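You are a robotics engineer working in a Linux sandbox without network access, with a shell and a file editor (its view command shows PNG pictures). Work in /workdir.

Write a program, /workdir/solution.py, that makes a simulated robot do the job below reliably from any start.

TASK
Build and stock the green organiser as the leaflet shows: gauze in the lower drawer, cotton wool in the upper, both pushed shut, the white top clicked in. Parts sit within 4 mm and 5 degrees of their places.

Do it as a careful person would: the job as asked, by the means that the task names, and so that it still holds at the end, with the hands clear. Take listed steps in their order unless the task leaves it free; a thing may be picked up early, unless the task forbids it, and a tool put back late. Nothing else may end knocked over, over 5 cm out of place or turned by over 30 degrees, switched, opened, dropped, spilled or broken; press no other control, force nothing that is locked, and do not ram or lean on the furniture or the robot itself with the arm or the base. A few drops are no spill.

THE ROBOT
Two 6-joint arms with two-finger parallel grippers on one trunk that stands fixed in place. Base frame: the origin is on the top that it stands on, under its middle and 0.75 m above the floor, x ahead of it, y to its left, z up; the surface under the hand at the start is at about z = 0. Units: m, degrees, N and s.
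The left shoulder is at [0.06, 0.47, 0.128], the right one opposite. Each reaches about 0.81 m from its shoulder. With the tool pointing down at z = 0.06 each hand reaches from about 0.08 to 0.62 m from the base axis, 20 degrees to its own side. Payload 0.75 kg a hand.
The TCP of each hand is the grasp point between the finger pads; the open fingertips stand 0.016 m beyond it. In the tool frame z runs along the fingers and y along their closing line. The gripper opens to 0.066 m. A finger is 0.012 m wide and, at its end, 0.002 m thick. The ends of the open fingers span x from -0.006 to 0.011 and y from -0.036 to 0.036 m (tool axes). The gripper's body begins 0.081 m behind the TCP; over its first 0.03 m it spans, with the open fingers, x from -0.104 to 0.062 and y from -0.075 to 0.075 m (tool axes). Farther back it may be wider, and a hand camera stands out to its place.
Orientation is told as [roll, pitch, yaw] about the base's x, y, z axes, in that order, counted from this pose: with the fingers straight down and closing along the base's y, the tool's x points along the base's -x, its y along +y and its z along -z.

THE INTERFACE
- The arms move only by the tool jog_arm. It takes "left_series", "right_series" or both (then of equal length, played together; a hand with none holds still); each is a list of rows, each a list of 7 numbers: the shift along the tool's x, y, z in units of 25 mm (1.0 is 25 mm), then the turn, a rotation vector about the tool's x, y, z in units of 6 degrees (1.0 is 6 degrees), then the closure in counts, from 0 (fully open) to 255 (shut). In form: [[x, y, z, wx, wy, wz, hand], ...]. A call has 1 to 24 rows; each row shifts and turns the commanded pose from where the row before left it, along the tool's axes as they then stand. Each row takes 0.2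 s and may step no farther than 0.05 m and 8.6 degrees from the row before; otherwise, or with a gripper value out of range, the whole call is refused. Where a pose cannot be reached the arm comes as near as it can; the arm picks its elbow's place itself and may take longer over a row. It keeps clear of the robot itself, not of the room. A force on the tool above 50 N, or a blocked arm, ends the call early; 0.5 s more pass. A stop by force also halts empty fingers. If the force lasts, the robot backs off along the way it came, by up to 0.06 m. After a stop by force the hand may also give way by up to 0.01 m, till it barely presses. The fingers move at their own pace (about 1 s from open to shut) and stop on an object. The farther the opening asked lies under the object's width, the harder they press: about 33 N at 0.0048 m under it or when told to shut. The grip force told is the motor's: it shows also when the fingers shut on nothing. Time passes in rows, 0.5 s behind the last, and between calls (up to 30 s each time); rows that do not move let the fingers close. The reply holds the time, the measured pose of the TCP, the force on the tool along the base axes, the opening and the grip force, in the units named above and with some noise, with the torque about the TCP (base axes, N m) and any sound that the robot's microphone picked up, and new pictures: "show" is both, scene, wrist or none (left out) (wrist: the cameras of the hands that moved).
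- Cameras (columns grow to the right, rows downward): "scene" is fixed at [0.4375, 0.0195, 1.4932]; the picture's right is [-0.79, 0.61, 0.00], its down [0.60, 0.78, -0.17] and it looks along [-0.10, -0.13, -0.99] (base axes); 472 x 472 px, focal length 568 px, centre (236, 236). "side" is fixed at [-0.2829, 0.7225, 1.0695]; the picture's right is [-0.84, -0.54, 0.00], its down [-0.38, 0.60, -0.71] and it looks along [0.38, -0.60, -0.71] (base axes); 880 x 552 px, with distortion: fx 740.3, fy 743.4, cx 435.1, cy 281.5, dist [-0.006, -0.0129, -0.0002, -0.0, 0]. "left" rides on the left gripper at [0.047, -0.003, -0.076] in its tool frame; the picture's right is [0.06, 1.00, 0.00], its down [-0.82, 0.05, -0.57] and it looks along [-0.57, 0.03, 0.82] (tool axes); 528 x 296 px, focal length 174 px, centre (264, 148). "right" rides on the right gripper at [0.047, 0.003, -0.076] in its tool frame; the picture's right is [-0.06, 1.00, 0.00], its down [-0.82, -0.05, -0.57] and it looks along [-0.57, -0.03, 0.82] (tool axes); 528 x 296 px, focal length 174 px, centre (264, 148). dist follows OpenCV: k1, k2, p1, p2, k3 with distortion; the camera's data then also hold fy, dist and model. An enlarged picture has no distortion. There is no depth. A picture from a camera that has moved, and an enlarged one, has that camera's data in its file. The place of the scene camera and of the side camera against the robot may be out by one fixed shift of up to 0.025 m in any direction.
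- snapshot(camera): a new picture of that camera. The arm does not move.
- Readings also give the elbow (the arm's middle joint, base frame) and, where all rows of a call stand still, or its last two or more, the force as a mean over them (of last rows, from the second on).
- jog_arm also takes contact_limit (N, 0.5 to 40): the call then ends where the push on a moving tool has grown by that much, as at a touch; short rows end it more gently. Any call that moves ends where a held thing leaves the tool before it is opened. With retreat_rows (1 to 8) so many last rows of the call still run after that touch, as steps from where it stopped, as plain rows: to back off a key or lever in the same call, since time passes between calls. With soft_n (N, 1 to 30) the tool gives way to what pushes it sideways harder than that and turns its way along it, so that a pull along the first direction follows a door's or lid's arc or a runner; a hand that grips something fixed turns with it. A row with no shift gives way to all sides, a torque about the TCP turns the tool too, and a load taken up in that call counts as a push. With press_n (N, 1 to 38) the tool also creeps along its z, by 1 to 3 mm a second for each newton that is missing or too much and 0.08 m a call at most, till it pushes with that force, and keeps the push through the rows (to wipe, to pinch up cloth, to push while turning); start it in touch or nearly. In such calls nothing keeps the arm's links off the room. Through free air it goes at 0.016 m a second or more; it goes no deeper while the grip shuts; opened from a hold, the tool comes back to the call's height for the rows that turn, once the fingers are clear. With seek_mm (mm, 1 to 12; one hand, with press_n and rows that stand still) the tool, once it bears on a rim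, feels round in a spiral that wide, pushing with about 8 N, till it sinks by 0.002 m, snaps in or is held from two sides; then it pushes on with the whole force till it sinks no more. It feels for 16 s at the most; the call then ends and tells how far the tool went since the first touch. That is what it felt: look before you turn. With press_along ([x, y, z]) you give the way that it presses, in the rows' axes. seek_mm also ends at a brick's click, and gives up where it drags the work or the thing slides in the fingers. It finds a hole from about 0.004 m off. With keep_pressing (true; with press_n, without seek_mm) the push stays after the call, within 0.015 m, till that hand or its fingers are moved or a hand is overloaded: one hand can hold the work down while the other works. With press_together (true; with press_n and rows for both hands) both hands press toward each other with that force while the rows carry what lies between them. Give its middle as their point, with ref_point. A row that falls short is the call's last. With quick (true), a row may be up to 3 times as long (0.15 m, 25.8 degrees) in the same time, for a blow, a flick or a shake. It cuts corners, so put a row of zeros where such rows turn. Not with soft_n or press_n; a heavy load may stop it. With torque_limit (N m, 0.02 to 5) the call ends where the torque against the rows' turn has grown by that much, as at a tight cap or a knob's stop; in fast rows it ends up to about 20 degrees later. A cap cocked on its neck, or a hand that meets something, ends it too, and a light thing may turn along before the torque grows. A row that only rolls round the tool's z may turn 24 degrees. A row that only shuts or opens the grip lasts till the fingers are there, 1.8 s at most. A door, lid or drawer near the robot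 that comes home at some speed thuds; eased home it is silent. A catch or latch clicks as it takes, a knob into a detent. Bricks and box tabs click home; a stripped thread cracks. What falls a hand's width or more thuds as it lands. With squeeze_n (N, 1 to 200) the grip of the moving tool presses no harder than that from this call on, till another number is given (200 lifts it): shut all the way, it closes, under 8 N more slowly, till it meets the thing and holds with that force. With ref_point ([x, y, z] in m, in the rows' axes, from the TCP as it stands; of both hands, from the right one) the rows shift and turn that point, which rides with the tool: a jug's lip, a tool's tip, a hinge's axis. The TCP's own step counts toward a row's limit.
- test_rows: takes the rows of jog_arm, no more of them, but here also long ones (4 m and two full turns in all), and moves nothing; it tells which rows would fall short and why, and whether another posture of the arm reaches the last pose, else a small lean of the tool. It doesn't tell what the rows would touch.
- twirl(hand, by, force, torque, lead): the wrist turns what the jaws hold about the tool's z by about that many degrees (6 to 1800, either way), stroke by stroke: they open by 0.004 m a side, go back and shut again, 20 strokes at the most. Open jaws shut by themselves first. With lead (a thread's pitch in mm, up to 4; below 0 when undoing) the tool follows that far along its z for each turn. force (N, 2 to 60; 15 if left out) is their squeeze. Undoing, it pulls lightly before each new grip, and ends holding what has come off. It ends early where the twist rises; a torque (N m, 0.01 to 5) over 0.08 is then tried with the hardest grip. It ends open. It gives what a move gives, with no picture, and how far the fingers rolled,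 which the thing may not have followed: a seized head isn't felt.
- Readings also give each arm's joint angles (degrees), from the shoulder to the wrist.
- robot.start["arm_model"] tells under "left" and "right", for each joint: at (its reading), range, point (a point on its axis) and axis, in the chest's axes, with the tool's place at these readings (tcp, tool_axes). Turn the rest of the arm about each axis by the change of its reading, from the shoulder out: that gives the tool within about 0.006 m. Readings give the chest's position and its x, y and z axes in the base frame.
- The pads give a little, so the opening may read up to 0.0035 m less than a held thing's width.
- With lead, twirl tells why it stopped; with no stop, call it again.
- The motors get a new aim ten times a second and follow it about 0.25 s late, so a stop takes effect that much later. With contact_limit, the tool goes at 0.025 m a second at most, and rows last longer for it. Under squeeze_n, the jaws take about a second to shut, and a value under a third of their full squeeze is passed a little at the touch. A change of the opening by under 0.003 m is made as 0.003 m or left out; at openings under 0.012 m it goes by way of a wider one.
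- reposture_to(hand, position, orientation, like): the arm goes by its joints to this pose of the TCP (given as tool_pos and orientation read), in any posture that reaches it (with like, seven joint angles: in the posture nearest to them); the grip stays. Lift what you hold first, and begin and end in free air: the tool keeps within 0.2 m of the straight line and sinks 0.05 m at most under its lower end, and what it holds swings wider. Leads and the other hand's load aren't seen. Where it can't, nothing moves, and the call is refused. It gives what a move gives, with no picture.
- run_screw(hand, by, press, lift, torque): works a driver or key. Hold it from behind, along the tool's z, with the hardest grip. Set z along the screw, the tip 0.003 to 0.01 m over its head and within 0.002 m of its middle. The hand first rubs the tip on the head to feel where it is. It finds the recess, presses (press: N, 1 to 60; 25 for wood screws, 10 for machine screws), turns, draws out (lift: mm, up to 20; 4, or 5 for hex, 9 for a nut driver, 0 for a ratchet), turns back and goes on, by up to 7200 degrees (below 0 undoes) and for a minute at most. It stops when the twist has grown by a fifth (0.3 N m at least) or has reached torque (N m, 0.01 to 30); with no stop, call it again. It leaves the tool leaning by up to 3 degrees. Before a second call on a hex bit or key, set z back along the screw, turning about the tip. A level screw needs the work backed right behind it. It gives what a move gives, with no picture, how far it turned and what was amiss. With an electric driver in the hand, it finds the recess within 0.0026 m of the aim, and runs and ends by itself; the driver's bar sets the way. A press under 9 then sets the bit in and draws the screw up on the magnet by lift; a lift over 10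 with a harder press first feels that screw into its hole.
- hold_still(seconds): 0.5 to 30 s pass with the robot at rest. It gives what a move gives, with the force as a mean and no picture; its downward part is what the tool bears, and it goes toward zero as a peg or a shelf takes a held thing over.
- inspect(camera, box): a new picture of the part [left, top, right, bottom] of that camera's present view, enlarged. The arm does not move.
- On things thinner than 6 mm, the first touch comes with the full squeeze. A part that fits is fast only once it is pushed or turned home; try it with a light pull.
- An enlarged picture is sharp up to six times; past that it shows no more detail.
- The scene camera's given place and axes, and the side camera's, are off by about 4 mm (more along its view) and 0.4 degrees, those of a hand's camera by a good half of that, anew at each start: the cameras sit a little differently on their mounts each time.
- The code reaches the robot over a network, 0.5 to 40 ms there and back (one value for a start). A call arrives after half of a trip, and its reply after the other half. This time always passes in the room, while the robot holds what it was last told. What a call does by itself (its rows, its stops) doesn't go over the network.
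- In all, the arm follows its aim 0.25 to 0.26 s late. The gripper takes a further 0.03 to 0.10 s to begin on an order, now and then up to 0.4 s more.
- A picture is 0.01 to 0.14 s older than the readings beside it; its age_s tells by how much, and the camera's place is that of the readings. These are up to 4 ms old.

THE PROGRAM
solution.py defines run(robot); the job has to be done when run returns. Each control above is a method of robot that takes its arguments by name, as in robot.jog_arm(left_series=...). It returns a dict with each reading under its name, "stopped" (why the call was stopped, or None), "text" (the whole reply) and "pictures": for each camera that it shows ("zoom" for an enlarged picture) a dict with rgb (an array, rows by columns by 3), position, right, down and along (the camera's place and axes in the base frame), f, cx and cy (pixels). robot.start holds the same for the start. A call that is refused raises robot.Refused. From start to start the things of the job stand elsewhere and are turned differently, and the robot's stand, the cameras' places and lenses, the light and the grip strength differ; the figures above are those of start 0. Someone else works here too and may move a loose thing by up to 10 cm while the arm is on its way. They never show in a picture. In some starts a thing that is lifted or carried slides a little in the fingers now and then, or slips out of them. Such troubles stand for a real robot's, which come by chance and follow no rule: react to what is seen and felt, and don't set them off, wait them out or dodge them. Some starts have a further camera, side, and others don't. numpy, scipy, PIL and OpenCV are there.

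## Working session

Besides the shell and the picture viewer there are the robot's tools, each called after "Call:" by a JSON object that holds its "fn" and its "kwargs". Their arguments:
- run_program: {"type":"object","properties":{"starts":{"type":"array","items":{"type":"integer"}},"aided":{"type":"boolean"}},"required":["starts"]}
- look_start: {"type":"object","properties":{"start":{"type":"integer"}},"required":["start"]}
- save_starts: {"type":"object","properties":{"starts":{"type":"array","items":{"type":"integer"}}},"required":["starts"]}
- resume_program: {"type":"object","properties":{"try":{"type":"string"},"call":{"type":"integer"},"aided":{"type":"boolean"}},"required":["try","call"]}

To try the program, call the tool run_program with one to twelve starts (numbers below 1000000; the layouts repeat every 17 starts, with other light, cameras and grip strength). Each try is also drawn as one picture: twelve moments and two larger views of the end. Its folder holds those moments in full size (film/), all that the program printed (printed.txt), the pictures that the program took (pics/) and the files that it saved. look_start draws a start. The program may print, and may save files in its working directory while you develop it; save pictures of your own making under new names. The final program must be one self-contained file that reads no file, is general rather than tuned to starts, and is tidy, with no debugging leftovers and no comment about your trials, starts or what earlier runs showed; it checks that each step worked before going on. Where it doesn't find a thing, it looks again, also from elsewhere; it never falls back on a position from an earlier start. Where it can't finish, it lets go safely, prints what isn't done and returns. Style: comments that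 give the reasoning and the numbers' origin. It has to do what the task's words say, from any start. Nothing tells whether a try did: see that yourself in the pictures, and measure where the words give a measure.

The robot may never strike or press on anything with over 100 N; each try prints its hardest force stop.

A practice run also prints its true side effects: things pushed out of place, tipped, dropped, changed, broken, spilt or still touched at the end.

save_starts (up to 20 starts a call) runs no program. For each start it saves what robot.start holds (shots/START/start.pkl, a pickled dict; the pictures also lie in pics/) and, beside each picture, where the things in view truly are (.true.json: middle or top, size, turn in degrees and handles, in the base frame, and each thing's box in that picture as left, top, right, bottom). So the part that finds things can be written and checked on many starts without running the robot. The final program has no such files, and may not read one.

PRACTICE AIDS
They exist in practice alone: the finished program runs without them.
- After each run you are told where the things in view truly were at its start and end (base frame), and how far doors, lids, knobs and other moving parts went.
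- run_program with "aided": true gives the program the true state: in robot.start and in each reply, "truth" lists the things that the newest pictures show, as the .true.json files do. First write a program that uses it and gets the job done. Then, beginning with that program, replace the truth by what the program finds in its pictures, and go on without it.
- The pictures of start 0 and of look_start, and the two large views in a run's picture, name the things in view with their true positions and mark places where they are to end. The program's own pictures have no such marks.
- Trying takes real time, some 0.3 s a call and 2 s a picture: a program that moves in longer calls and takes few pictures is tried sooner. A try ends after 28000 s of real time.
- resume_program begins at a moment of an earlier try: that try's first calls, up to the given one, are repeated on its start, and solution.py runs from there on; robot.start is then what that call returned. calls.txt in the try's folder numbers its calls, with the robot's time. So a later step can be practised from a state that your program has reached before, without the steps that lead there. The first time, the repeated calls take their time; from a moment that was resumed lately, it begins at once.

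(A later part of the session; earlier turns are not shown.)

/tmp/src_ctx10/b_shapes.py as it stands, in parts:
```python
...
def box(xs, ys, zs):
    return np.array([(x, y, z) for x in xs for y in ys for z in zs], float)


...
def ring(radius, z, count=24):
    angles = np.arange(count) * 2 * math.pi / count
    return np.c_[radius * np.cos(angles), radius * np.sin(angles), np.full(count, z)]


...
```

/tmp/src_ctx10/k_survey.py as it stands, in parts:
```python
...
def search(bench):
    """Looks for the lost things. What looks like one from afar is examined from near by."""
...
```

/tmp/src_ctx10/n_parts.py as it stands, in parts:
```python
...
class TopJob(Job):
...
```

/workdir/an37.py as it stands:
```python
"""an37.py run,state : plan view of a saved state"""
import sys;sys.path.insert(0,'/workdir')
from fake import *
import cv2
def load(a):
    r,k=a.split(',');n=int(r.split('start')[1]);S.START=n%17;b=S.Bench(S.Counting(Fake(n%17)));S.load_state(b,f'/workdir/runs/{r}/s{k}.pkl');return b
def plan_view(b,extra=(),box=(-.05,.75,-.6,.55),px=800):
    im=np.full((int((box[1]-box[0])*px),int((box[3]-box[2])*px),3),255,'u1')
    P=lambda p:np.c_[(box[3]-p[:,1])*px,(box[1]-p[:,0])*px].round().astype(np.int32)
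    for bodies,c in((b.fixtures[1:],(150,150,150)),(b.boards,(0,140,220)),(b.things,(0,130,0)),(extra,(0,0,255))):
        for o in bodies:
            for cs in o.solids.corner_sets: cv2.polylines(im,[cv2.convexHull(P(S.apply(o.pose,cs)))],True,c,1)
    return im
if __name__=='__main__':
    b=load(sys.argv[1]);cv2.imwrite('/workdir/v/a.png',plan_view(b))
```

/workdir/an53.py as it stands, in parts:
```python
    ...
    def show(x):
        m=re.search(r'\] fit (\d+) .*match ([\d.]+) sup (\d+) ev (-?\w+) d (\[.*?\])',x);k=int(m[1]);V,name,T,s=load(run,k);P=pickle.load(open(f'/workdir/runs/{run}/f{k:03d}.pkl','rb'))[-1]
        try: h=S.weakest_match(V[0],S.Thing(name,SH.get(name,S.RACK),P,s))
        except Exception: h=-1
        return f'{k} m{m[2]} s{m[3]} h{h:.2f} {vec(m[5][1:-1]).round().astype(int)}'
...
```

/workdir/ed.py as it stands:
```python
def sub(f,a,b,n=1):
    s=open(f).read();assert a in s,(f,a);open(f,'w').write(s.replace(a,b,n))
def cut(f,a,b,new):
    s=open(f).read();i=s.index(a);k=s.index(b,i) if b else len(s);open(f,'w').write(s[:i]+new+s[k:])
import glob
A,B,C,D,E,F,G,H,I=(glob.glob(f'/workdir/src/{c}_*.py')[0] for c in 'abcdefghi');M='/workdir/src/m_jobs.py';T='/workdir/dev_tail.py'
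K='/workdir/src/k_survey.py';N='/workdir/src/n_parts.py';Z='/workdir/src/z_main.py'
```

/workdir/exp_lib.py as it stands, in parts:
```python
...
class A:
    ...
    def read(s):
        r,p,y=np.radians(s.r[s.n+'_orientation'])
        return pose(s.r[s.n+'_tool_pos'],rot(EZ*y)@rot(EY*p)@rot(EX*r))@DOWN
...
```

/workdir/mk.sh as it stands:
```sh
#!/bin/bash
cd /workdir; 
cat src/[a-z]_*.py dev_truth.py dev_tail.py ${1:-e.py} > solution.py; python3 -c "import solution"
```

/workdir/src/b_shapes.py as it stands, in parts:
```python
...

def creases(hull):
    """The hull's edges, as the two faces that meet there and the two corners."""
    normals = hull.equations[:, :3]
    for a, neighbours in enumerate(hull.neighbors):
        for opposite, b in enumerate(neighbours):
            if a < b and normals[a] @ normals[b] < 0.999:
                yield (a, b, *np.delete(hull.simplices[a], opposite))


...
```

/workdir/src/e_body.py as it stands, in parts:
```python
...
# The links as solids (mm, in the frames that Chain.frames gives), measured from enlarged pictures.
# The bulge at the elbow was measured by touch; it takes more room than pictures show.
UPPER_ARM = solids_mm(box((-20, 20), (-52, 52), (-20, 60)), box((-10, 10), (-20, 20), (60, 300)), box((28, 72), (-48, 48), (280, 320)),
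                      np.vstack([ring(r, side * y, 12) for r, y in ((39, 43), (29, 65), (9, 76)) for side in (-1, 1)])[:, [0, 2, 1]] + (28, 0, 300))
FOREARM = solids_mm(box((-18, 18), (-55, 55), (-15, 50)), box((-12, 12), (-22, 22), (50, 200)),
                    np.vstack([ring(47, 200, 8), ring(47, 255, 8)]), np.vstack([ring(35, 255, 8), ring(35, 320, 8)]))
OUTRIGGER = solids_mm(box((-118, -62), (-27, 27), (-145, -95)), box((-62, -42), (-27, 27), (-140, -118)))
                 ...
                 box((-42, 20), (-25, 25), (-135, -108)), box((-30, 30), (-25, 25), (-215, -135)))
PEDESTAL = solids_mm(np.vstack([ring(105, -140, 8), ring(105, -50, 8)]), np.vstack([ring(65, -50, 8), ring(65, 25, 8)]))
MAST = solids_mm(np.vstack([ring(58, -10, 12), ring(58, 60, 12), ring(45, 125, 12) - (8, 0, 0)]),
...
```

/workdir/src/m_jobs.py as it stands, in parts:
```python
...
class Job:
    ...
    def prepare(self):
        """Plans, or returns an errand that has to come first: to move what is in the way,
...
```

```bash
cd /workdir && PYTHONPATH=. python3 - <<'EOF'
from ed import *
sub(E,'''# The bulge at the elbow was measured by touch; it takes more room than pictures show.''','''# The round shafts and the bulge at the elbow were measured by touch; they take more room than pictures show.''')
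sub(E,'box((-10, 10), (-20, 20), (60, 300))','drum(25, 60, 300)')
sub(E,'''box((-12, 12), (-22, 22), (50, 200)),
                    np.vstack([ring(47, 200, 8), ring(47, 255, 8)]), np.vstack([ring(35, 255, 8), ring(35, 320, 8)]))''','drum(27, 50, 200), drum(47, 200, 255), drum(35, 255, 320))')
sub(E,'np.vstack([ring(105, -140, 8), ring(105, -50, 8)]), np.vstack([ring(65, -50, 8), ring(65, 25, 8)])','drum(105, -140, -50), drum(65, -50, 25)')
sub(B,'''def creases(hull):''','''def drum(radius, foot, top):
    return np.vstack([ring(radius, foot, 8), ring(radius, top, 8)])


def creases(hull):''')
EOF
./mk.sh; cat par.sh; cat > an62.py <<'EOF'
"""re-plan the first top plan of earlier runs with the present source"""
from an37 import *
import re,time
r=sys.argv[1]; t=open(f'/workdir/runs/{r}/printed.txt').read()
m=re.search(r'c(\d+)\] do DONE BottleJob',t); old=re.findall(r'plan (\w+) top (\w+) cost \[([\d.]+)',t[m.end():])
b=load(f'{r},{int(m[1]):03d}'); S.say=lambda *a:None; S.save_state=lambda b:None
top=[x for x in b.things if x.name=='top'][0]; j=S.TopJob(b,top); t0=time.time()
try:
    e=j.prepare() or j; out=f'{type(e).__name__} {e.arm.name} {S.COST} z {e.grasp[:3,2].round(2)}'
except S.Setback as s: out=str(s)
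print(r,'L',int(r.split('start')[1])%17,'old',old[0],'new',out,f'{time.time()-t0:.0f}s')
EOF
nproc; ls runs | grep '^030\|^026\|^027' | grep -v 167 | OMP_NUM_THREADS=1 OPENBLAS_NUM_THREADS=1 xargs -P $(nproc) -n1 python3 an62.py 2>&1 | sort -k3 -n
```

```text
#!/bin/bash
# par.sh script args... : runs halves in parallel
s=$1; shift; a=("$@"); h=$(( (${#a[@]}+1)/2 ))
export OMP_NUM_THREADS=1 OPENBLAS_NUM_THREADS=1
timeout -s INT ${T:-550} python3 $s "${a[@]:0:$h}" > /tmp/o1 2>&1 &
timeout -s INT ${T:-550} python3 $s "${a[@]:$h}" > /tmp/o2 2>&1; wait; cat /tmp/o1 /tmp/o2 | cut -c1-${W:-220}
2
                                                                                               ~~~~~~~~~~~~^^^^^^^^^^^^^^^^^^^^^^^^^^^^^^^^^
                                                                                               ~~~~~~~~~~~~^^^^^^^^^^^^^^^^^^^^^^^^^^^^^^^^^
                                                                                               ~~~~~~~~~~~~^^^^^^^^^^^^^^^^^^^^^^^^^^^^^^^^^
                                                                                               ~~~~~~~~~~~~^^^^^^^^^^^^^^^^^^^^^^^^^^^^^^^^^
                                                                                               ~~~~~~~~~~~~^^^^^^^^^^^^^^^^^^^^^^^^^^^^^^^^^
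                                                                                               ~~~~~~~~~~~~^^^^^^^^^^^^^^^^^^^^^^^^^^^^^^^^^
                                                                                               ~~~~~~~~~~~~^^^^^^^^^^^^^^^^^^^^^^^^^^^^^^^^^
                                                                                               ~~~~~~~~~~~~^^^^^^^^^^^^^^^^^^^^^^^^^^^^^^^^^
                                                                                               ~~~~~~~~~~~~^^^^^^^^^^^^^^^^^^^^^^^^^^^^^^^^^
                                                                                               ~~~~~~~~~~~~^^^^^^^^^^^^^^^^^^^^^^^^^^^^^^^^^
                                                                                               ~~~~~~~~~~~~^^^^^^^^^^^^^^^^^^^^^^^^^^^^^^^^^
                                                                                               ~~~~~~~~~~~~^^^^^^^^^^^^^^^^^^^^^^^^^^^^^^^^^
                                                                                               ~~~~~~~~~~~~^^^^^^^^^^^^^^^^^^^^^^^^^^^^^^^^^
                                                                                               ~~~~~~~~~~~~^^^^^^^^^^^^^^^^^^^^^^^^^^^^^^^^^
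                                                                                               ~~~~~~~~~~~~^^^^^^^^^^^^^^^^^^^^^^^^^^^^^^^^^
                                                                                               ~~~~~~~~~~~~^^^^^^^^^^^^^^^^^^^^^^^^^^^^^^^^^
                                                                                               ~~~~~~~~~~~~^^^^^^^^^^^^^^^^^^^^^^^^^^^^^^^^^
                                                                                               ~~~~~~~~~~~~^^^^^^^^^^^^^^^^^^^^^^^^^^^^^^^^^
                                                                                               ~~~~~~~~~~~~^^^^^^^^^^^^^^^^^^^^^^^^^^^^^^^^^
                                                                                               ~~~~~~~~~~~~^^^^^^^^^^^^^^^^^^^^^^^^^^^^^^^^^
                                                                                               ~~~~~~~~~~~~^^^^^^^^^^^^^^^^^^^^^^^^^^^^^^^^^
                                                                                               ~~~~~~~~~~~~^^^^^^^^^^^^^^^^^^^^^^^^^^^^^^^^^
                                                                                               ~~~~~~~~~~~~^^^^^^^^^^^^^^^^^^^^^^^^^^^^^^^^^
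                                                                                               ~~~~~~~~~~~~^^^^^^^^^^^^^^^^^^^^^^^^^^^^^^^^^
                                                                                               ~~~~~~~~~~~~^^^^^^^^^^^^^^^^^^^^^^^^^^^^^^^^^
                                                                                               ~~~~~~~~~~~~^^^^^^^^^^^^^^^^^^^^^^^^^^^^^^^^^
                                                                                               ~~~~~~~~~~~~^^^^^^^^^^^^^^^^^^^^^^^^^^^^^^^^^
                                                                                               ~~~~~~~~~~~~^^^^^^^^^^^^^^^^^^^^^^^^^^^^^^^^^
                                                                                               ~~~~~~~~~~~~^^^^^^^^^^^^^^^^^^^^^^^^^^^^^^^^^
                                                                                               ~~~~~~~~~~~~^^^^^^^^^^^^^^^^^^^^^^^^^^^^^^^^^
                                                                                               ~~~~~~~~~~~~^^^^^^^^^^^^^^^^^^^^^^^^^^^^^^^^^
                    ~~~~^^^^^^^^^
                    ~~~~^^^^^^^^^
                    ~~~~^^^^^^^^^
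                    ~~~~^^^^^^^^^
                    ~~~~^^^^^^^^^
                    ~~~~^^^^^^^^^
                    ~~~~^^^^^^^^^
                    ~~~~^^^^^^^^^
                    ~~~~^^^^^^^^^
                    ~~~~^^^^^^^^^
                    ~~~~^^^^^^^^^
                    ~~~~^^^^^^^^^
                    ~~~~^^^^^^^^^
                    ~~~~^^^^^^^^^
                    ~~~~^^^^^^^^^
                    ~~~~^^^^^^^^^
                    ~~~~^^^^^^^^^
                    ~~~~^^^^^^^^^
                    ~~~~^^^^^^^^^
                    ~~~~^^^^^^^^^
                    ~~~~^^^^^^^^^
                    ~~~~^^^^^^^^^
                    ~~~~^^^^^^^^^
                    ~~~~^^^^^^^^^
                    ~~~~^^^^^^^^^
                    ~~~~^^^^^^^^^
                    ~~~~^^^^^^^^^
                    ~~~~^^^^^^^^^
                    ~~~~^^^^^^^^^
                    ~~~~^^^^^^^^^
                    ~~~~^^^^^^^^^
    b=load(f'{r},{int(m[1]):03d}'); S.say=lambda *a:None; S.save_state=lambda b:None
    b=load(f'{r},{int(m[1]):03d}'); S.say=lambda *a:None; S.save_state=lambda b:None
    b=load(f'{r},{int(m[1]):03d}'); S.say=lambda *a:None; S.save_state=lambda b:None
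    b=load(f'{r},{int(m[1]):03d}'); S.say=lambda *a:None; S.save_state=lambda b:None
    b=load(f'{r},{int(m[1]):03d}'); S.say=lambda *a:None; S.save_state=lambda b:None
    b=load(f'{r},{int(m[1]):03d}'); S.say=lambda *a:None; S.save_state=lambda b:None
    b=load(f'{r},{int(m[1]):03d}'); S.say=lambda *a:None; S.save_state=lambda b:None
    b=load(f'{r},{int(m[1]):03d}'); S.say=lambda *a:None; S.save_state=lambda b:None
    b=load(f'{r},{int(m[1]):03d}'); S.say=lambda *a:None; S.save_state=lambda b:None
    b=load(f'{r},{int(m[1]):03d}'); S.say=lambda *a:None; S.save_state=lambda b:None
    b=load(f'{r},{int(m[1]):03d}'); S.say=lambda *a:None; S.save_state=lambda b:None
    b=load(f'{r},{int(m[1]):03d}'); S.say=lambda *a:None; S.save_state=lambda b:None
    b=load(f'{r},{int(m[1]):03d}'); S.say=lambda *a:None; S.save_state=lambda b:None
    b=load(f'{r},{int(m[1]):03d}'); S.say=lambda *a:None; S.save_state=lambda b:None
    b=load(f'{r},{int(m[1]):03d}'); S.say=lambda *a:None; S.save_state=lambda b:None
    b=load(f'{r},{int(m[1]):03d}'); S.say=lambda *a:None; S.save_state=lambda b:None
    b=load(f'{r},{int(m[1]):03d}'); S.say=lambda *a:None; S.save_state=lambda b:None
    b=load(f'{r},{int(m[1]):03d}'); S.say=lambda *a:None; S.save_state=lambda b:None
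    b=load(f'{r},{int(m[1]):03d}'); S.say=lambda *a:None; S.save_state=lambda b:None
    b=load(f'{r},{int(m[1]):03d}'); S.say=lambda *a:None; S.save_state=lambda b:None
    b=load(f'{r},{int(m[1]):03d}'); S.say=lambda *a:None; S.save_state=lambda b:None
    b=load(f'{r},{int(m[1]):03d}'); S.say=lambda *a:None; S.save_state=lambda b:None
    b=load(f'{r},{int(m[1]):03d}'); S.say=lambda *a:None; S.save_state=lambda b:None
    b=load(f'{r},{int(m[1]):03d}'); S.say=lambda *a:None; S.save_state=lambda b:None
    b=load(f'{r},{int(m[1]):03d}'); S.say=lambda *a:None; S.save_state=lambda b:None
    b=load(f'{r},{int(m[1]):03d}'); S.say=lambda *a:None; S.save_state=lambda b:None
    b=load(f'{r},{int(m[1]):03d}'); S.say=lambda *a:None; S.save_state=lambda b:None
    b=load(f'{r},{int(m[1]):03d}'); S.say=lambda *a:None; S.save_state=lambda b:None
    b=load(f'{r},{int(m[1]):03d}'); S.say=lambda *a:None; S.save_state=lambda b:None
    b=load(f'{r},{int(m[1]):03d}'); S.say=lambda *a:None; S.save_state=lambda b:None
    b=load(f'{r},{int(m[1]):03d}'); S.say=lambda *a:None; S.save_state=lambda b:None
    r,k=a.split(',');n=int(r.split('start')[1]);S.START=n%17;b=S.Bench(S.Counting(Fake(n%17)));S.load_state(b,f'/workdir/runs/{r}/s{k}.pkl');return b
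    r,k=a.split(',');n=int(r.split('start')[1]);S.START=n%17;b=S.Bench(S.Counting(Fake(n%17)));S.load_state(b,f'/workdir/runs/{r}/s{k}.pkl');return b
    r,k=a.split(',');n=int(r.split('start')[1]);S.START=n%17;b=S.Bench(S.Counting(Fake(n%17)));S.load_state(b,f'/workdir/runs/{r}/s{k}.pkl');return b
    r,k=a.split(',');n=int(r.split('start')[1]);S.START=n%17;b=S.Bench(S.Counting(Fake(n%17)));S.load_state(b,f'/workdir/runs/{r}/s{k}.pkl');return b
    r,k=a.split(',');n=int(r.split('start')[1]);S.START=n%17;b=S.Bench(S.Counting(Fake(n%17)));S.load_state(b,f'/workdir/runs/{r}/s{k}.pkl');return b
    r,k=a.split(',');n=int(r.split('start')[1]);S.START=n%17;b=S.Bench(S.Counting(Fake(n%17)));S.load_state(b,f'/workdir/runs/{r}/s{k}.pkl');return b
    r,k=a.split(',');n=int(r.split('start')[1]);S.START=n%17;b=S.Bench(S.Counting(Fake(n%17)));S.load_state(b,f'/workdir/runs/{r}/s{k}.pkl');return b
    r,k=a.split(',');n=int(r.split('start')[1]);S.START=n%17;b=S.Bench(S.Counting(Fake(n%17)));S.load_state(b,f'/workdir/runs/{r}/s{k}.pkl');return b
    r,k=a.split(',');n=int(r.split('start')[1]);S.START=n%17;b=S.Bench(S.Counting(Fake(n%17)));S.load_state(b,f'/workdir/runs/{r}/s{k}.pkl');return b
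    r,k=a.split(',');n=int(r.split('start')[1]);S.START=n%17;b=S.Bench(S.Counting(Fake(n%17)));S.load_state(b,f'/workdir/runs/{r}/s{k}.pkl');return b
    r,k=a.split(',');n=int(r.split('start')[1]);S.START=n%17;b=S.Bench(S.Counting(Fake(n%17)));S.load_state(b,f'/workdir/runs/{r}/s{k}.pkl');return b
    r,k=a.split(',');n=int(r.split('start')[1]);S.START=n%17;b=S.Bench(S.Counting(Fake(n%17)));S.load_state(b,f'/workdir/runs/{r}/s{k}.pkl');return b
    r,k=a.split(',');n=int(r.split('start')[1]);S.START=n%17;b=S.Bench(S.Counting(Fake(n%17)));S.load_state(b,f'/workdir/runs/{r}/s{k}.pkl');return b
    r,k=a.split(',');n=int(r.split('start')[1]);S.START=n%17;b=S.Bench(S.Counting(Fake(n%17)));S.load_state(b,f'/workdir/runs/{r}/s{k}.pkl');return b
    r,k=a.split(',');n=int(r.split('start')[1]);S.START=n%17;b=S.Bench(S.Counting(Fake(n%17)));S.load_state(b,f'/workdir/runs/{r}/s{k}.pkl');return b
    r,k=a.split(',');n=int(r.split('start')[1]);S.START=n%17;b=S.Bench(S.Counting(Fake(n%17)));S.load_state(b,f'/workdir/runs/{r}/s{k}.pkl');return b
    r,k=a.split(',');n=int(r.split('start')[1]);S.START=n%17;b=S.Bench(S.Counting(Fake(n%17)));S.load_state(b,f'/workdir/runs/{r}/s{k}.pkl');return b
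    r,k=a.split(',');n=int(r.split('start')[1]);S.START=n%17;b=S.Bench(S.Counting(Fake(n%17)));S.load_state(b,f'/workdir/runs/{r}/s{k}.pkl');return b
    r,k=a.split(',');n=int(r.split('start')[1]);S.START=n%17;b=S.Bench(S.Counting(Fake(n%17)));S.load_state(b,f'/workdir/runs/{r}/s{k}.pkl');return b
    r,k=a.split(',');n=int(r.split('start')[1]);S.START=n%17;b=S.Bench(S.Counting(Fake(n%17)));S.load_state(b,f'/workdir/runs/{r}/s{k}.pkl');return b
    r,k=a.split(',');n=int(r.split('start')[1]);S.START=n%17;b=S.Bench(S.Counting(Fake(n%17)));S.load_state(b,f'/workdir/runs/{r}/s{k}.pkl');return b
    r,k=a.split(',');n=int(r.split('start')[1]);S.START=n%17;b=S.Bench(S.Counting(Fake(n%17)));S.load_state(b,f'/workdir/runs/{r}/s{k}.pkl');return b
    r,k=a.split(',');n=int(r.split('start')[1]);S.START=n%17;b=S.Bench(S.Counting(Fake(n%17)));S.load_state(b,f'/workdir/runs/{r}/s{k}.pkl');return b
    r,k=a.split(',');n=int(r.split('start')[1]);S.START=n%17;b=S.Bench(S.Counting(Fake(n%17)));S.load_state(b,f'/workdir/runs/{r}/s{k}.pkl');return b
    r,k=a.split(',');n=int(r.split('start')[1]);S.START=n%17;b=S.Bench(S.Counting(Fake(n%17)));S.load_state(b,f'/workdir/runs/{r}/s{k}.pkl');return b
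    r,k=a.split(',');n=int(r.split('start')[1]);S.START=n%17;b=S.Bench(S.Counting(Fake(n%17)));S.load_state(b,f'/workdir/runs/{r}/s{k}.pkl');return b
    r,k=a.split(',');n=int(r.split('start')[1]);S.START=n%17;b=S.Bench(S.Counting(Fake(n%17)));S.load_state(b,f'/workdir/runs/{r}/s{k}.pkl');return b
    r,k=a.split(',');n=int(r.split('start')[1]);S.START=n%17;b=S.Bench(S.Counting(Fake(n%17)));S.load_state(b,f'/workdir/runs/{r}/s{k}.pkl');return b
    r,k=a.split(',');n=int(r.split('start')[1]);S.START=n%17;b=S.Bench(S.Counting(Fake(n%17)));S.load_state(b,f'/workdir/runs/{r}/s{k}.pkl');return b
    r,k=a.split(',');n=int(r.split('start')[1]);S.START=n%17;b=S.Bench(S.Counting(Fake(n%17)));S.load_state(b,f'/workdir/runs/{r}/s{k}.pkl');return b
    r,k=a.split(',');n=int(r.split('start')[1]);S.START=n%17;b=S.Bench(S.Counting(Fake(n%17)));S.load_state(b,f'/workdir/runs/{r}/s{k}.pkl');return b
    s = pickle.load(open(f, 'rb')); bench.table = s['table']; bench.furnish(s['room'], Thing('leaflet', LEAFLET, s['leaflet'], 1., s['berth'])); bench.unseen = []; bench.lenses['scene'].camera = s['scene']
    s = pickle.load(open(f, 'rb')); bench.table = s['table']; bench.furnish(s['room'], Thing('leaflet', LEAFLET, s['leaflet'], 1., s['berth'])); bench.unseen = []; bench.lenses['scene'].camera = s['scene']
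    s = pickle.load(open(f, 'rb')); bench.table = s['table']; bench.furnish(s['room'], Thing('leaflet', LEAFLET, s['leaflet'], 1., s['berth'])); bench.unseen = []; bench.lenses['scene'].camera = s['scene']
    s = pickle.load(open(f, 'rb')); bench.table = s['table']; bench.furnish(s['room'], Thing('leaflet', LEAFLET, s['leaflet'], 1., s['berth'])); bench.unseen = []; bench.lenses['scene'].camera = s['scene']
    s = pickle.load(open(f, 'rb')); bench.table = s['table']; bench.furnish(s['room'], Thing('leaflet', LEAFLET, s['leaflet'], 1., s['berth'])); bench.unseen = []; bench.lenses['scene'].camera = s['scene']
    s = pickle.load(open(f, 'rb')); bench.table = s['table']; bench.furnish(s['room'], Thing('leaflet', LEAFLET, s['leaflet'], 1., s['berth'])); bench.unseen = []; bench.lenses['scene'].camera = s['scene']
    s = pickle.load(open(f, 'rb')); bench.table = s['table']; bench.furnish(s['room'], Thing('leaflet', LEAFLET, s['leaflet'], 1., s['berth'])); bench.unseen = []; bench.lenses['scene'].camera = s['scene']
    s = pickle.load(open(f, 'rb')); bench.table = s['table']; bench.furnish(s['room'], Thing('leaflet', LEAFLET, s['leaflet'], 1., s['berth'])); bench.unseen = []; bench.lenses['scene'].camera = s['scene']
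    s = pickle.load(open(f, 'rb')); bench.table = s['table']; bench.furnish(s['room'], Thing('leaflet', LEAFLET, s['leaflet'], 1., s['berth'])); bench.unseen = []; bench.lenses['scene'].camera = s['scene']
    s = pickle.load(open(f, 'rb')); bench.table = s['table']; bench.furnish(s['room'], Thing('leaflet', LEAFLET, s['leaflet'], 1., s['berth'])); bench.unseen = []; bench.lenses['scene'].camera = s['scene']
    s = pickle.load(open(f, 'rb')); bench.table = s['table']; bench.furnish(s['room'], Thing('leaflet', LEAFLET, s['leaflet'], 1., s['berth'])); bench.unseen = []; bench.lenses['scene'].camera = s['scene']
    s = pickle.load(open(f, 'rb')); bench.table = s['table']; bench.furnish(s['room'], Thing('leaflet', LEAFLET, s['leaflet'], 1., s['berth'])); bench.unseen = []; bench.lenses['scene'].camera = s['scene']
    s = pickle.load(open(f, 'rb')); bench.table = s['table']; bench.furnish(s['room'], Thing('leaflet', LEAFLET, s['leaflet'], 1., s['berth'])); bench.unseen = []; bench.lenses['scene'].camera = s['scene']
    s = pickle.load(open(f, 'rb')); bench.table = s['table']; bench.furnish(s['room'], Thing('leaflet', LEAFLET, s['leaflet'], 1., s['berth'])); bench.unseen = []; bench.lenses['scene'].camera = s['scene']
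    s = pickle.load(open(f, 'rb')); bench.table = s['table']; bench.furnish(s['room'], Thing('leaflet', LEAFLET, s['leaflet'], 1., s['berth'])); bench.unseen = []; bench.lenses['scene'].camera = s['scene']
    s = pickle.load(open(f, 'rb')); bench.table = s['table']; bench.furnish(s['room'], Thing('leaflet', LEAFLET, s['leaflet'], 1., s['berth'])); bench.unseen = []; bench.lenses['scene'].camera = s['scene']
    s = pickle.load(open(f, 'rb')); bench.table = s['table']; bench.furnish(s['room'], Thing('leaflet', LEAFLET, s['leaflet'], 1., s['berth'])); bench.unseen = []; bench.lenses['scene'].camera = s['scene']
    s = pickle.load(open(f, 'rb')); bench.table = s['table']; bench.furnish(s['room'], Thing('leaflet', LEAFLET, s['leaflet'], 1., s['berth'])); bench.unseen = []; bench.lenses['scene'].camera = s['scene']
    s = pickle.load(open(f, 'rb')); bench.table = s['table']; bench.furnish(s['room'], Thing('leaflet', LEAFLET, s['leaflet'], 1., s['berth'])); bench.unseen = []; bench.lenses['scene'].camera = s['scene']
    s = pickle.load(open(f, 'rb')); bench.table = s['table']; bench.furnish(s['room'], Thing('leaflet', LEAFLET, s['leaflet'], 1., s['berth'])); bench.unseen = []; bench.lenses['scene'].camera = s['scene']
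    s = pickle.load(open(f, 'rb')); bench.table = s['table']; bench.furnish(s['room'], Thing('leaflet', LEAFLET, s['leaflet'], 1., s['berth'])); bench.unseen = []; bench.lenses['scene'].camera = s['scene']
    s = pickle.load(open(f, 'rb')); bench.table = s['table']; bench.furnish(s['room'], Thing('leaflet', LEAFLET, s['leaflet'], 1., s['berth'])); bench.unseen = []; bench.lenses['scene'].camera = s['scene']
    s = pickle.load(open(f, 'rb')); bench.table = s['table']; bench.furnish(s['room'], Thing('leaflet', LEAFLET, s['leaflet'], 1., s['berth'])); bench.unseen = []; bench.lenses['scene'].camera = s['scene']
    s = pickle.load(open(f, 'rb')); bench.table = s['table']; bench.furnish(s['room'], Thing('leaflet', LEAFLET, s['leaflet'], 1., s['berth'])); bench.unseen = []; bench.lenses['scene'].camera = s['scene']
    s = pickle.load(open(f, 'rb')); bench.table = s['table']; bench.furnish(s['room'], Thing('leaflet', LEAFLET, s['leaflet'], 1., s['berth'])); bench.unseen = []; bench.lenses['scene'].camera = s['scene']
    s = pickle.load(open(f, 'rb')); bench.table = s['table']; bench.furnish(s['room'], Thing('leaflet', LEAFLET, s['leaflet'], 1., s['berth'])); bench.unseen = []; bench.lenses['scene'].camera = s['scene']
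    s = pickle.load(open(f, 'rb')); bench.table = s['table']; bench.furnish(s['room'], Thing('leaflet', LEAFLET, s['leaflet'], 1., s['berth'])); bench.unseen = []; bench.lenses['scene'].camera = s['scene']
    s = pickle.load(open(f, 'rb')); bench.table = s['table']; bench.furnish(s['room'], Thing('leaflet', LEAFLET, s['leaflet'], 1., s['berth'])); bench.unseen = []; bench.lenses['scene'].camera = s['scene']
    s = pickle.load(open(f, 'rb')); bench.table = s['table']; bench.furnish(s['room'], Thing('leaflet', LEAFLET, s['leaflet'], 1., s['berth'])); bench.unseen = []; bench.lenses['scene'].camera = s['scene']
    s = pickle.load(open(f, 'rb')); bench.table = s['table']; bench.furnish(s['room'], Thing('leaflet', LEAFLET, s['leaflet'], 1., s['berth'])); bench.unseen = []; bench.lenses['scene'].camera = s['scene']
    s = pickle.load(open(f, 'rb')); bench.table = s['table']; bench.furnish(s['room'], Thing('leaflet', LEAFLET, s['leaflet'], 1., s['berth'])); bench.unseen = []; bench.lenses['scene'].camera = s['scene']
  File "/workdir/an37.py", line 6, in load
  File "/workdir/an37.py", line 6, in load
  File "/workdir/an37.py", line 6, in load
  File "/workdir/an37.py", line 6, in load
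  File "/workdir/an37.py", line 6, in load
  File "/workdir/an37.py", line 6, in load
  File "/workdir/an37.py", line 6, in load
  File "/workdir/an37.py", line 6, in load
  File "/workdir/an37.py", line 6, in load
  File "/workdir/an37.py", line 6, in load
  File "/workdir/an37.py", line 6, in load
  File "/workdir/an37.py", line 6, in load
  File "/workdir/an37.py", line 6, in load
  File "/workdir/an37.py", line 6, in load
  File "/workdir/an37.py", line 6, in load
  File "/workdir/an37.py", line 6, in load
  File "/workdir/an37.py", line 6, in load
  File "/workdir/an37.py", line 6, in load
  File "/workdir/an37.py", line 6, in load
  File "/workdir/an37.py", line 6, in load
  File "/workdir/an37.py", line 6, in load
  File "/workdir/an37.py", line 6, in load
  File "/workdir/an37.py", line 6, in load
  File "/workdir/an37.py", line 6, in load
  File "/workdir/an37.py", line 6, in load
  File "/workdir/an37.py", line 6, in load
  File "/workdir/an37.py", line 6, in load
  File "/workdir/an37.py", line 6, in load
  File "/workdir/an37.py", line 6, in load
  File "/workdir/an37.py", line 6, in load
  File "/workdir/an37.py", line 6, in load
  File "/workdir/an62.py", line 6, in <module>
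  File "/workdir/an62.py", line 6, in <module>
  File "/workdir/an62.py", line 6, in <module>
  File "/workdir/an62.py", line 6, in <module>
  File "/workdir/an62.py", line 6, in <module>
  File "/workdir/an62.py", line 6, in <module>
  File "/workdir/an62.py", line 6, in <module>
  File "/workdir/an62.py", line 6, in <module>
  File "/workdir/an62.py", line 6, in <module>
  File "/workdir/an62.py", line 6, in <module>
  File "/workdir/an62.py", line 6, in <module>
  File "/workdir/an62.py", line 6, in <module>
  File "/workdir/an62.py", line 6, in <module>
  File "/workdir/an62.py", line 6, in <module>
  File "/workdir/an62.py", line 6, in <module>
  File "/workdir/an62.py", line 6, in <module>
  File "/workdir/an62.py", line 6, in <module>
  File "/workdir/an62.py", line 6, in <module>
  File "/workdir/an62.py", line 6, in <module>
  File "/workdir/an62.py", line 6, in <module>
  File "/workdir/an62.py", line 6, in <module>
  File "/workdir/an62.py", line 6, in <module>
  File "/workdir/an62.py", line 6, in <module>
  File "/workdir/an62.py", line 6, in <module>
  File "/workdir/an62.py", line 6, in <module>
  File "/workdir/an62.py", line 6, in <module>
  File "/workdir/an62.py", line 6, in <module>
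  File "/workdir/an62.py", line 6, in <module>
  File "/workdir/an62.py", line 6, in <module>
  File "/workdir/an62.py", line 6, in <module>
  File "/workdir/an62.py", line 6, in <module>
  File "/workdir/solution.py", line 2633, in load_state
  File "/workdir/solution.py", line 2633, in load_state
  File "/workdir/solution.py", line 2633, in load_state
  File "/workdir/solution.py", line 2633, in load_state
  File "/workdir/solution.py", line 2633, in load_state
  File "/workdir/solution.py", line 2633, in load_state
  File "/workdir/solution.py", line 2633, in load_state
  File "/workdir/solution.py", line 2633, in load_state
  File "/workdir/solution.py", line 2633, in load_state
  File "/workdir/solution.py", line 2633, in load_state
  File "/workdir/solution.py", line 2633, in load_state
  File "/workdir/solution.py", line 2633, in load_state
  File "/workdir/solution.py", line 2633, in load_state
  File "/workdir/solution.py", line 2633, in load_state
  File "/workdir/solution.py", line 2633, in load_state
  File "/workdir/solution.py", line 2633, in load_state
  File "/workdir/solution.py", line 2633, in load_state
  File "/workdir/solution.py", line 2633, in load_state
  File "/workdir/solution.py", line 2633, in load_state
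  File "/workdir/solution.py", line 2633, in load_state
  File "/workdir/solution.py", line 2633, in load_state
  File "/workdir/solution.py", line 2633, in load_state
  File "/workdir/solution.py", line 2633, in load_state
  File "/workdir/solution.py", line 2633, in load_state
  File "/workdir/solution.py", line 2633, in load_state
  File "/workdir/solution.py", line 2633, in load_state
  File "/workdir/solution.py", line 2633, in load_state
  File "/workdir/solution.py", line 2633, in load_state
  File "/workdir/solution.py", line 2633, in load_state
  File "/workdir/solution.py", line 2633, in load_state
  File "/workdir/solution.py", line 2633, in load_state
Traceback (most recent call last):
Traceback (most recent call last):
Traceback (most recent call last):
Traceback (most recent call last):
Traceback (most recent call last):
Traceback (most recent call last):
Traceback (most recent call last):
Traceback (most recent call last):
Traceback (most recent call last):
Traceback (most recent call last):
Traceback (most recent call last):
Traceback (most recent call last):
Traceback (most recent call last):
Traceback (most recent call last):
Traceback (most recent call last):
Traceback (most recent call last):
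Traceback (most recent call last):
Traceback (most recent call last):
Traceback (most recent call last):
Traceback (most recent call last):
Traceback (most recent call last):
Traceback (most recent call last):
Traceback (most recent call last):
Traceback (most recent call last):
Traceback (most recent call last):
Traceback (most recent call last):
Traceback (most recent call last):
Traceback (most recent call last):
Traceback (most recent call last):
Traceback (most recent call last):
Traceback (most recent call last):
FileNotFoundError: [Errno 2] No such file or directory: '/workdir/runs/026_start108/s646.pkl'
FileNotFoundError: [Errno 2] No such file or directory: '/workdir/runs/026_start114/s833.pkl'
FileNotFoundError: [Errno 2] No such file or directory: '/workdir/runs/026_start116/s610.pkl'
FileNotFoundError: [Errno 2] No such file or directory: '/workdir/runs/026_start121/s664.pkl'
FileNotFoundError: [Errno 2] No such file or directory: '/workdir/runs/026_start136/s725.pkl'
FileNotFoundError: [Errno 2] No such file or directory: '/workdir/runs/026_start137/s631.pkl'
FileNotFoundError: [Errno 2] No such file or directory: '/workdir/runs/026_start141/s624.pkl'
FileNotFoundError: [Errno 2] No such file or directory: '/workdir/runs/026_start143/s620.pkl'
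FileNotFoundError: [Errno 2] No such file or directory: '/workdir/runs/026_start144/s644.pkl'
FileNotFoundError: [Errno 2] No such file or directory: '/workdir/runs/026_start145/s618.pkl'
FileNotFoundError: [Errno 2] No such file or directory: '/workdir/runs/027_start155/s623.pkl'
FileNotFoundError: [Errno 2] No such file or directory: '/workdir/runs/027_start156/s602.pkl'
FileNotFoundError: [Errno 2] No such file or directory: '/workdir/runs/027_start157/s662.pkl'
FileNotFoundError: [Errno 2] No such file or directory: '/workdir/runs/027_start159/s736.pkl'
FileNotFoundError: [Errno 2] No such file or directory: '/workdir/runs/027_start163/s588.pkl'
FileNotFoundError: [Errno 2] No such file or directory: '/workdir/runs/027_start164/s660.pkl'
FileNotFoundError: [Errno 2] No such file or directory: '/workdir/runs/027_start166/s660.pkl'
FileNotFoundError: [Errno 2] No such file or directory: '/workdir/runs/027_start168/s654.pkl'
FileNotFoundError: [Errno 2] No such file or directory: '/workdir/runs/027_start169/s612.pkl'
FileNotFoundError: [Errno 2] No such file or directory: '/workdir/runs/030_start170/s640.pkl'
FileNotFoundError: [Errno 2] No such file or directory: '/workdir/runs/030_start171/s569.pkl'
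FileNotFoundError: [Errno 2] No such file or directory: '/workdir/runs/030_start173/s640.pkl'
FileNotFoundError: [Errno 2] No such file or directory: '/workdir/runs/030_start174/s641.pkl'
FileNotFoundError: [Errno 2] No such file or directory: '/workdir/runs/030_start175/s663.pkl'
FileNotFoundError: [Errno 2] No such file or directory: '/workdir/runs/030_start177/s653.pkl'
FileNotFoundError: [Errno 2] No such file or directory: '/workdir/runs/030_start178/s602.pkl'
FileNotFoundError: [Errno 2] No such file or directory: '/workdir/runs/030_start179/s594.pkl'
FileNotFoundError: [Errno 2] No such file or directory: '/workdir/runs/030_start181/s611.pkl'
FileNotFoundError: [Errno 2] No such file or directory: '/workdir/runs/030_start182/s710.pkl'
FileNotFoundError: [Errno 2] No such file or directory: '/workdir/runs/030_start184/s624.pkl'
FileNotFoundError: [Errno 2] No such file or directory: '/workdir/runs/030_start185/s745.pkl'
```

```bash
cd /workdir && ls && wc -l src/*.py && cat mk.sh && cat an62.py && cat par.sh
```

```text
all_truth.txt
an1.py
an10.py
an11.py
an12.py
an13.py
an14.py
an15.py
an16.py
an17.py
an18.py
an19.py
an2.py
an20.py
an21.py
an22.py
an23.py
an24.py
an25.py
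an26.py
an27.py
an28.py
an29.py
an3.py
an30.py
an31.py
an32.py
an33.py
an34.py
an35.py
an36.py
an37.py
an38.py
an39.py
an4.py
an40.py
an41.py
an42.py
an43.py
an44.py
an45.py
an46.py
an47.py
an48.py
an49.py
an5.py
an50.py
an51.py
an52.py
an53.py
an54.py
an55.py
an56.py
an57.py
an58.py
an59.py
an6.py
an60.py
an61.py
an62.py
an7.py
an8.py
an9.py
cams.pkl
camshift.pkl
cnt.py
dev.py
dev_cal.py
dev_tail.py
dev_truth.py
e.py
e167.py
ed.py
ev.sh
exp_lib.py
fake.py
final.py
fk.py
job.sh
kin0.py
lg.sh
mb.py
mb1.py
mbs.py
meas.py
mk.sh
mktruth.py
mont.py
mv.py
p.py
par.sh
pics
plans.py
pm.py
pm2.py
rep.sh
runs
sec.sh
sf.py
shellfit.pkl
shots
solution.py
src
start0
sv.py
t.py
truth.py
v
   119 src/a_geometry.py
   179 src/b_shapes.py
   153 src/c_models.py
   298 src/d_vision.py
   101 src/e_body.py
    67 src/f_world.py
   326 src/g_arm.py
   147 src/h_bench.py
   146 src/i_watch.py
   192 src/k_survey.py
   382 src/m_jobs.py
   322 src/n_parts.py
    39 src/z_main.py
  2471 total
#!/bin/bash
cd /workdir; 
cat src/[a-z]_*.py dev_truth.py dev_tail.py ${1:-e.py} > solution.py; python3 -c "import solution"
"""re-plan the first top plan of earlier runs with the present source"""
from an37 import *
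import re,time
r=sys.argv[1]; t=open(f'/workdir/runs/{r}/printed.txt').read()
m=re.search(r'c(\d+)\] do DONE BottleJob',t); old=re.findall(r'plan (\w+) top (\w+) cost \[([\d.]+)',t[m.end():])
b=load(f'{r},{int(m[1]):03d}'); S.say=lambda *a:None; S.save_state=lambda b:None
top=[x for x in b.things if x.name=='top'][0]; j=S.TopJob(b,top); t0=time.time()
try:
    e=j.prepare() or j; out=f'{type(e).__name__} {e.arm.name} {S.COST} z {e.grasp[:3,2].round(2)}'
except S.Setback as s: out=str(s)
print(r,'L',int(r.split('start')[1])%17,'old',old[0],'new',out,f'{time.time()-t0:.0f}s')
#!/bin/bash
# par.sh script args... : runs halves in parallel
s=$1; shift; a=("$@"); h=$(( (${#a[@]}+1)/2 ))
export OMP_NUM_THREADS=1 OPENBLAS_NUM_THREADS=1
timeout -s INT ${T:-550} python3 $s "${a[@]:0:$h}" > /tmp/o1 2>&1 &
timeout -s INT ${T:-550} python3 $s "${a[@]:$h}" > /tmp/o2 2>&1; wait; cat /tmp/o1 /tmp/o2 | cut -c1-${W:-220}
```

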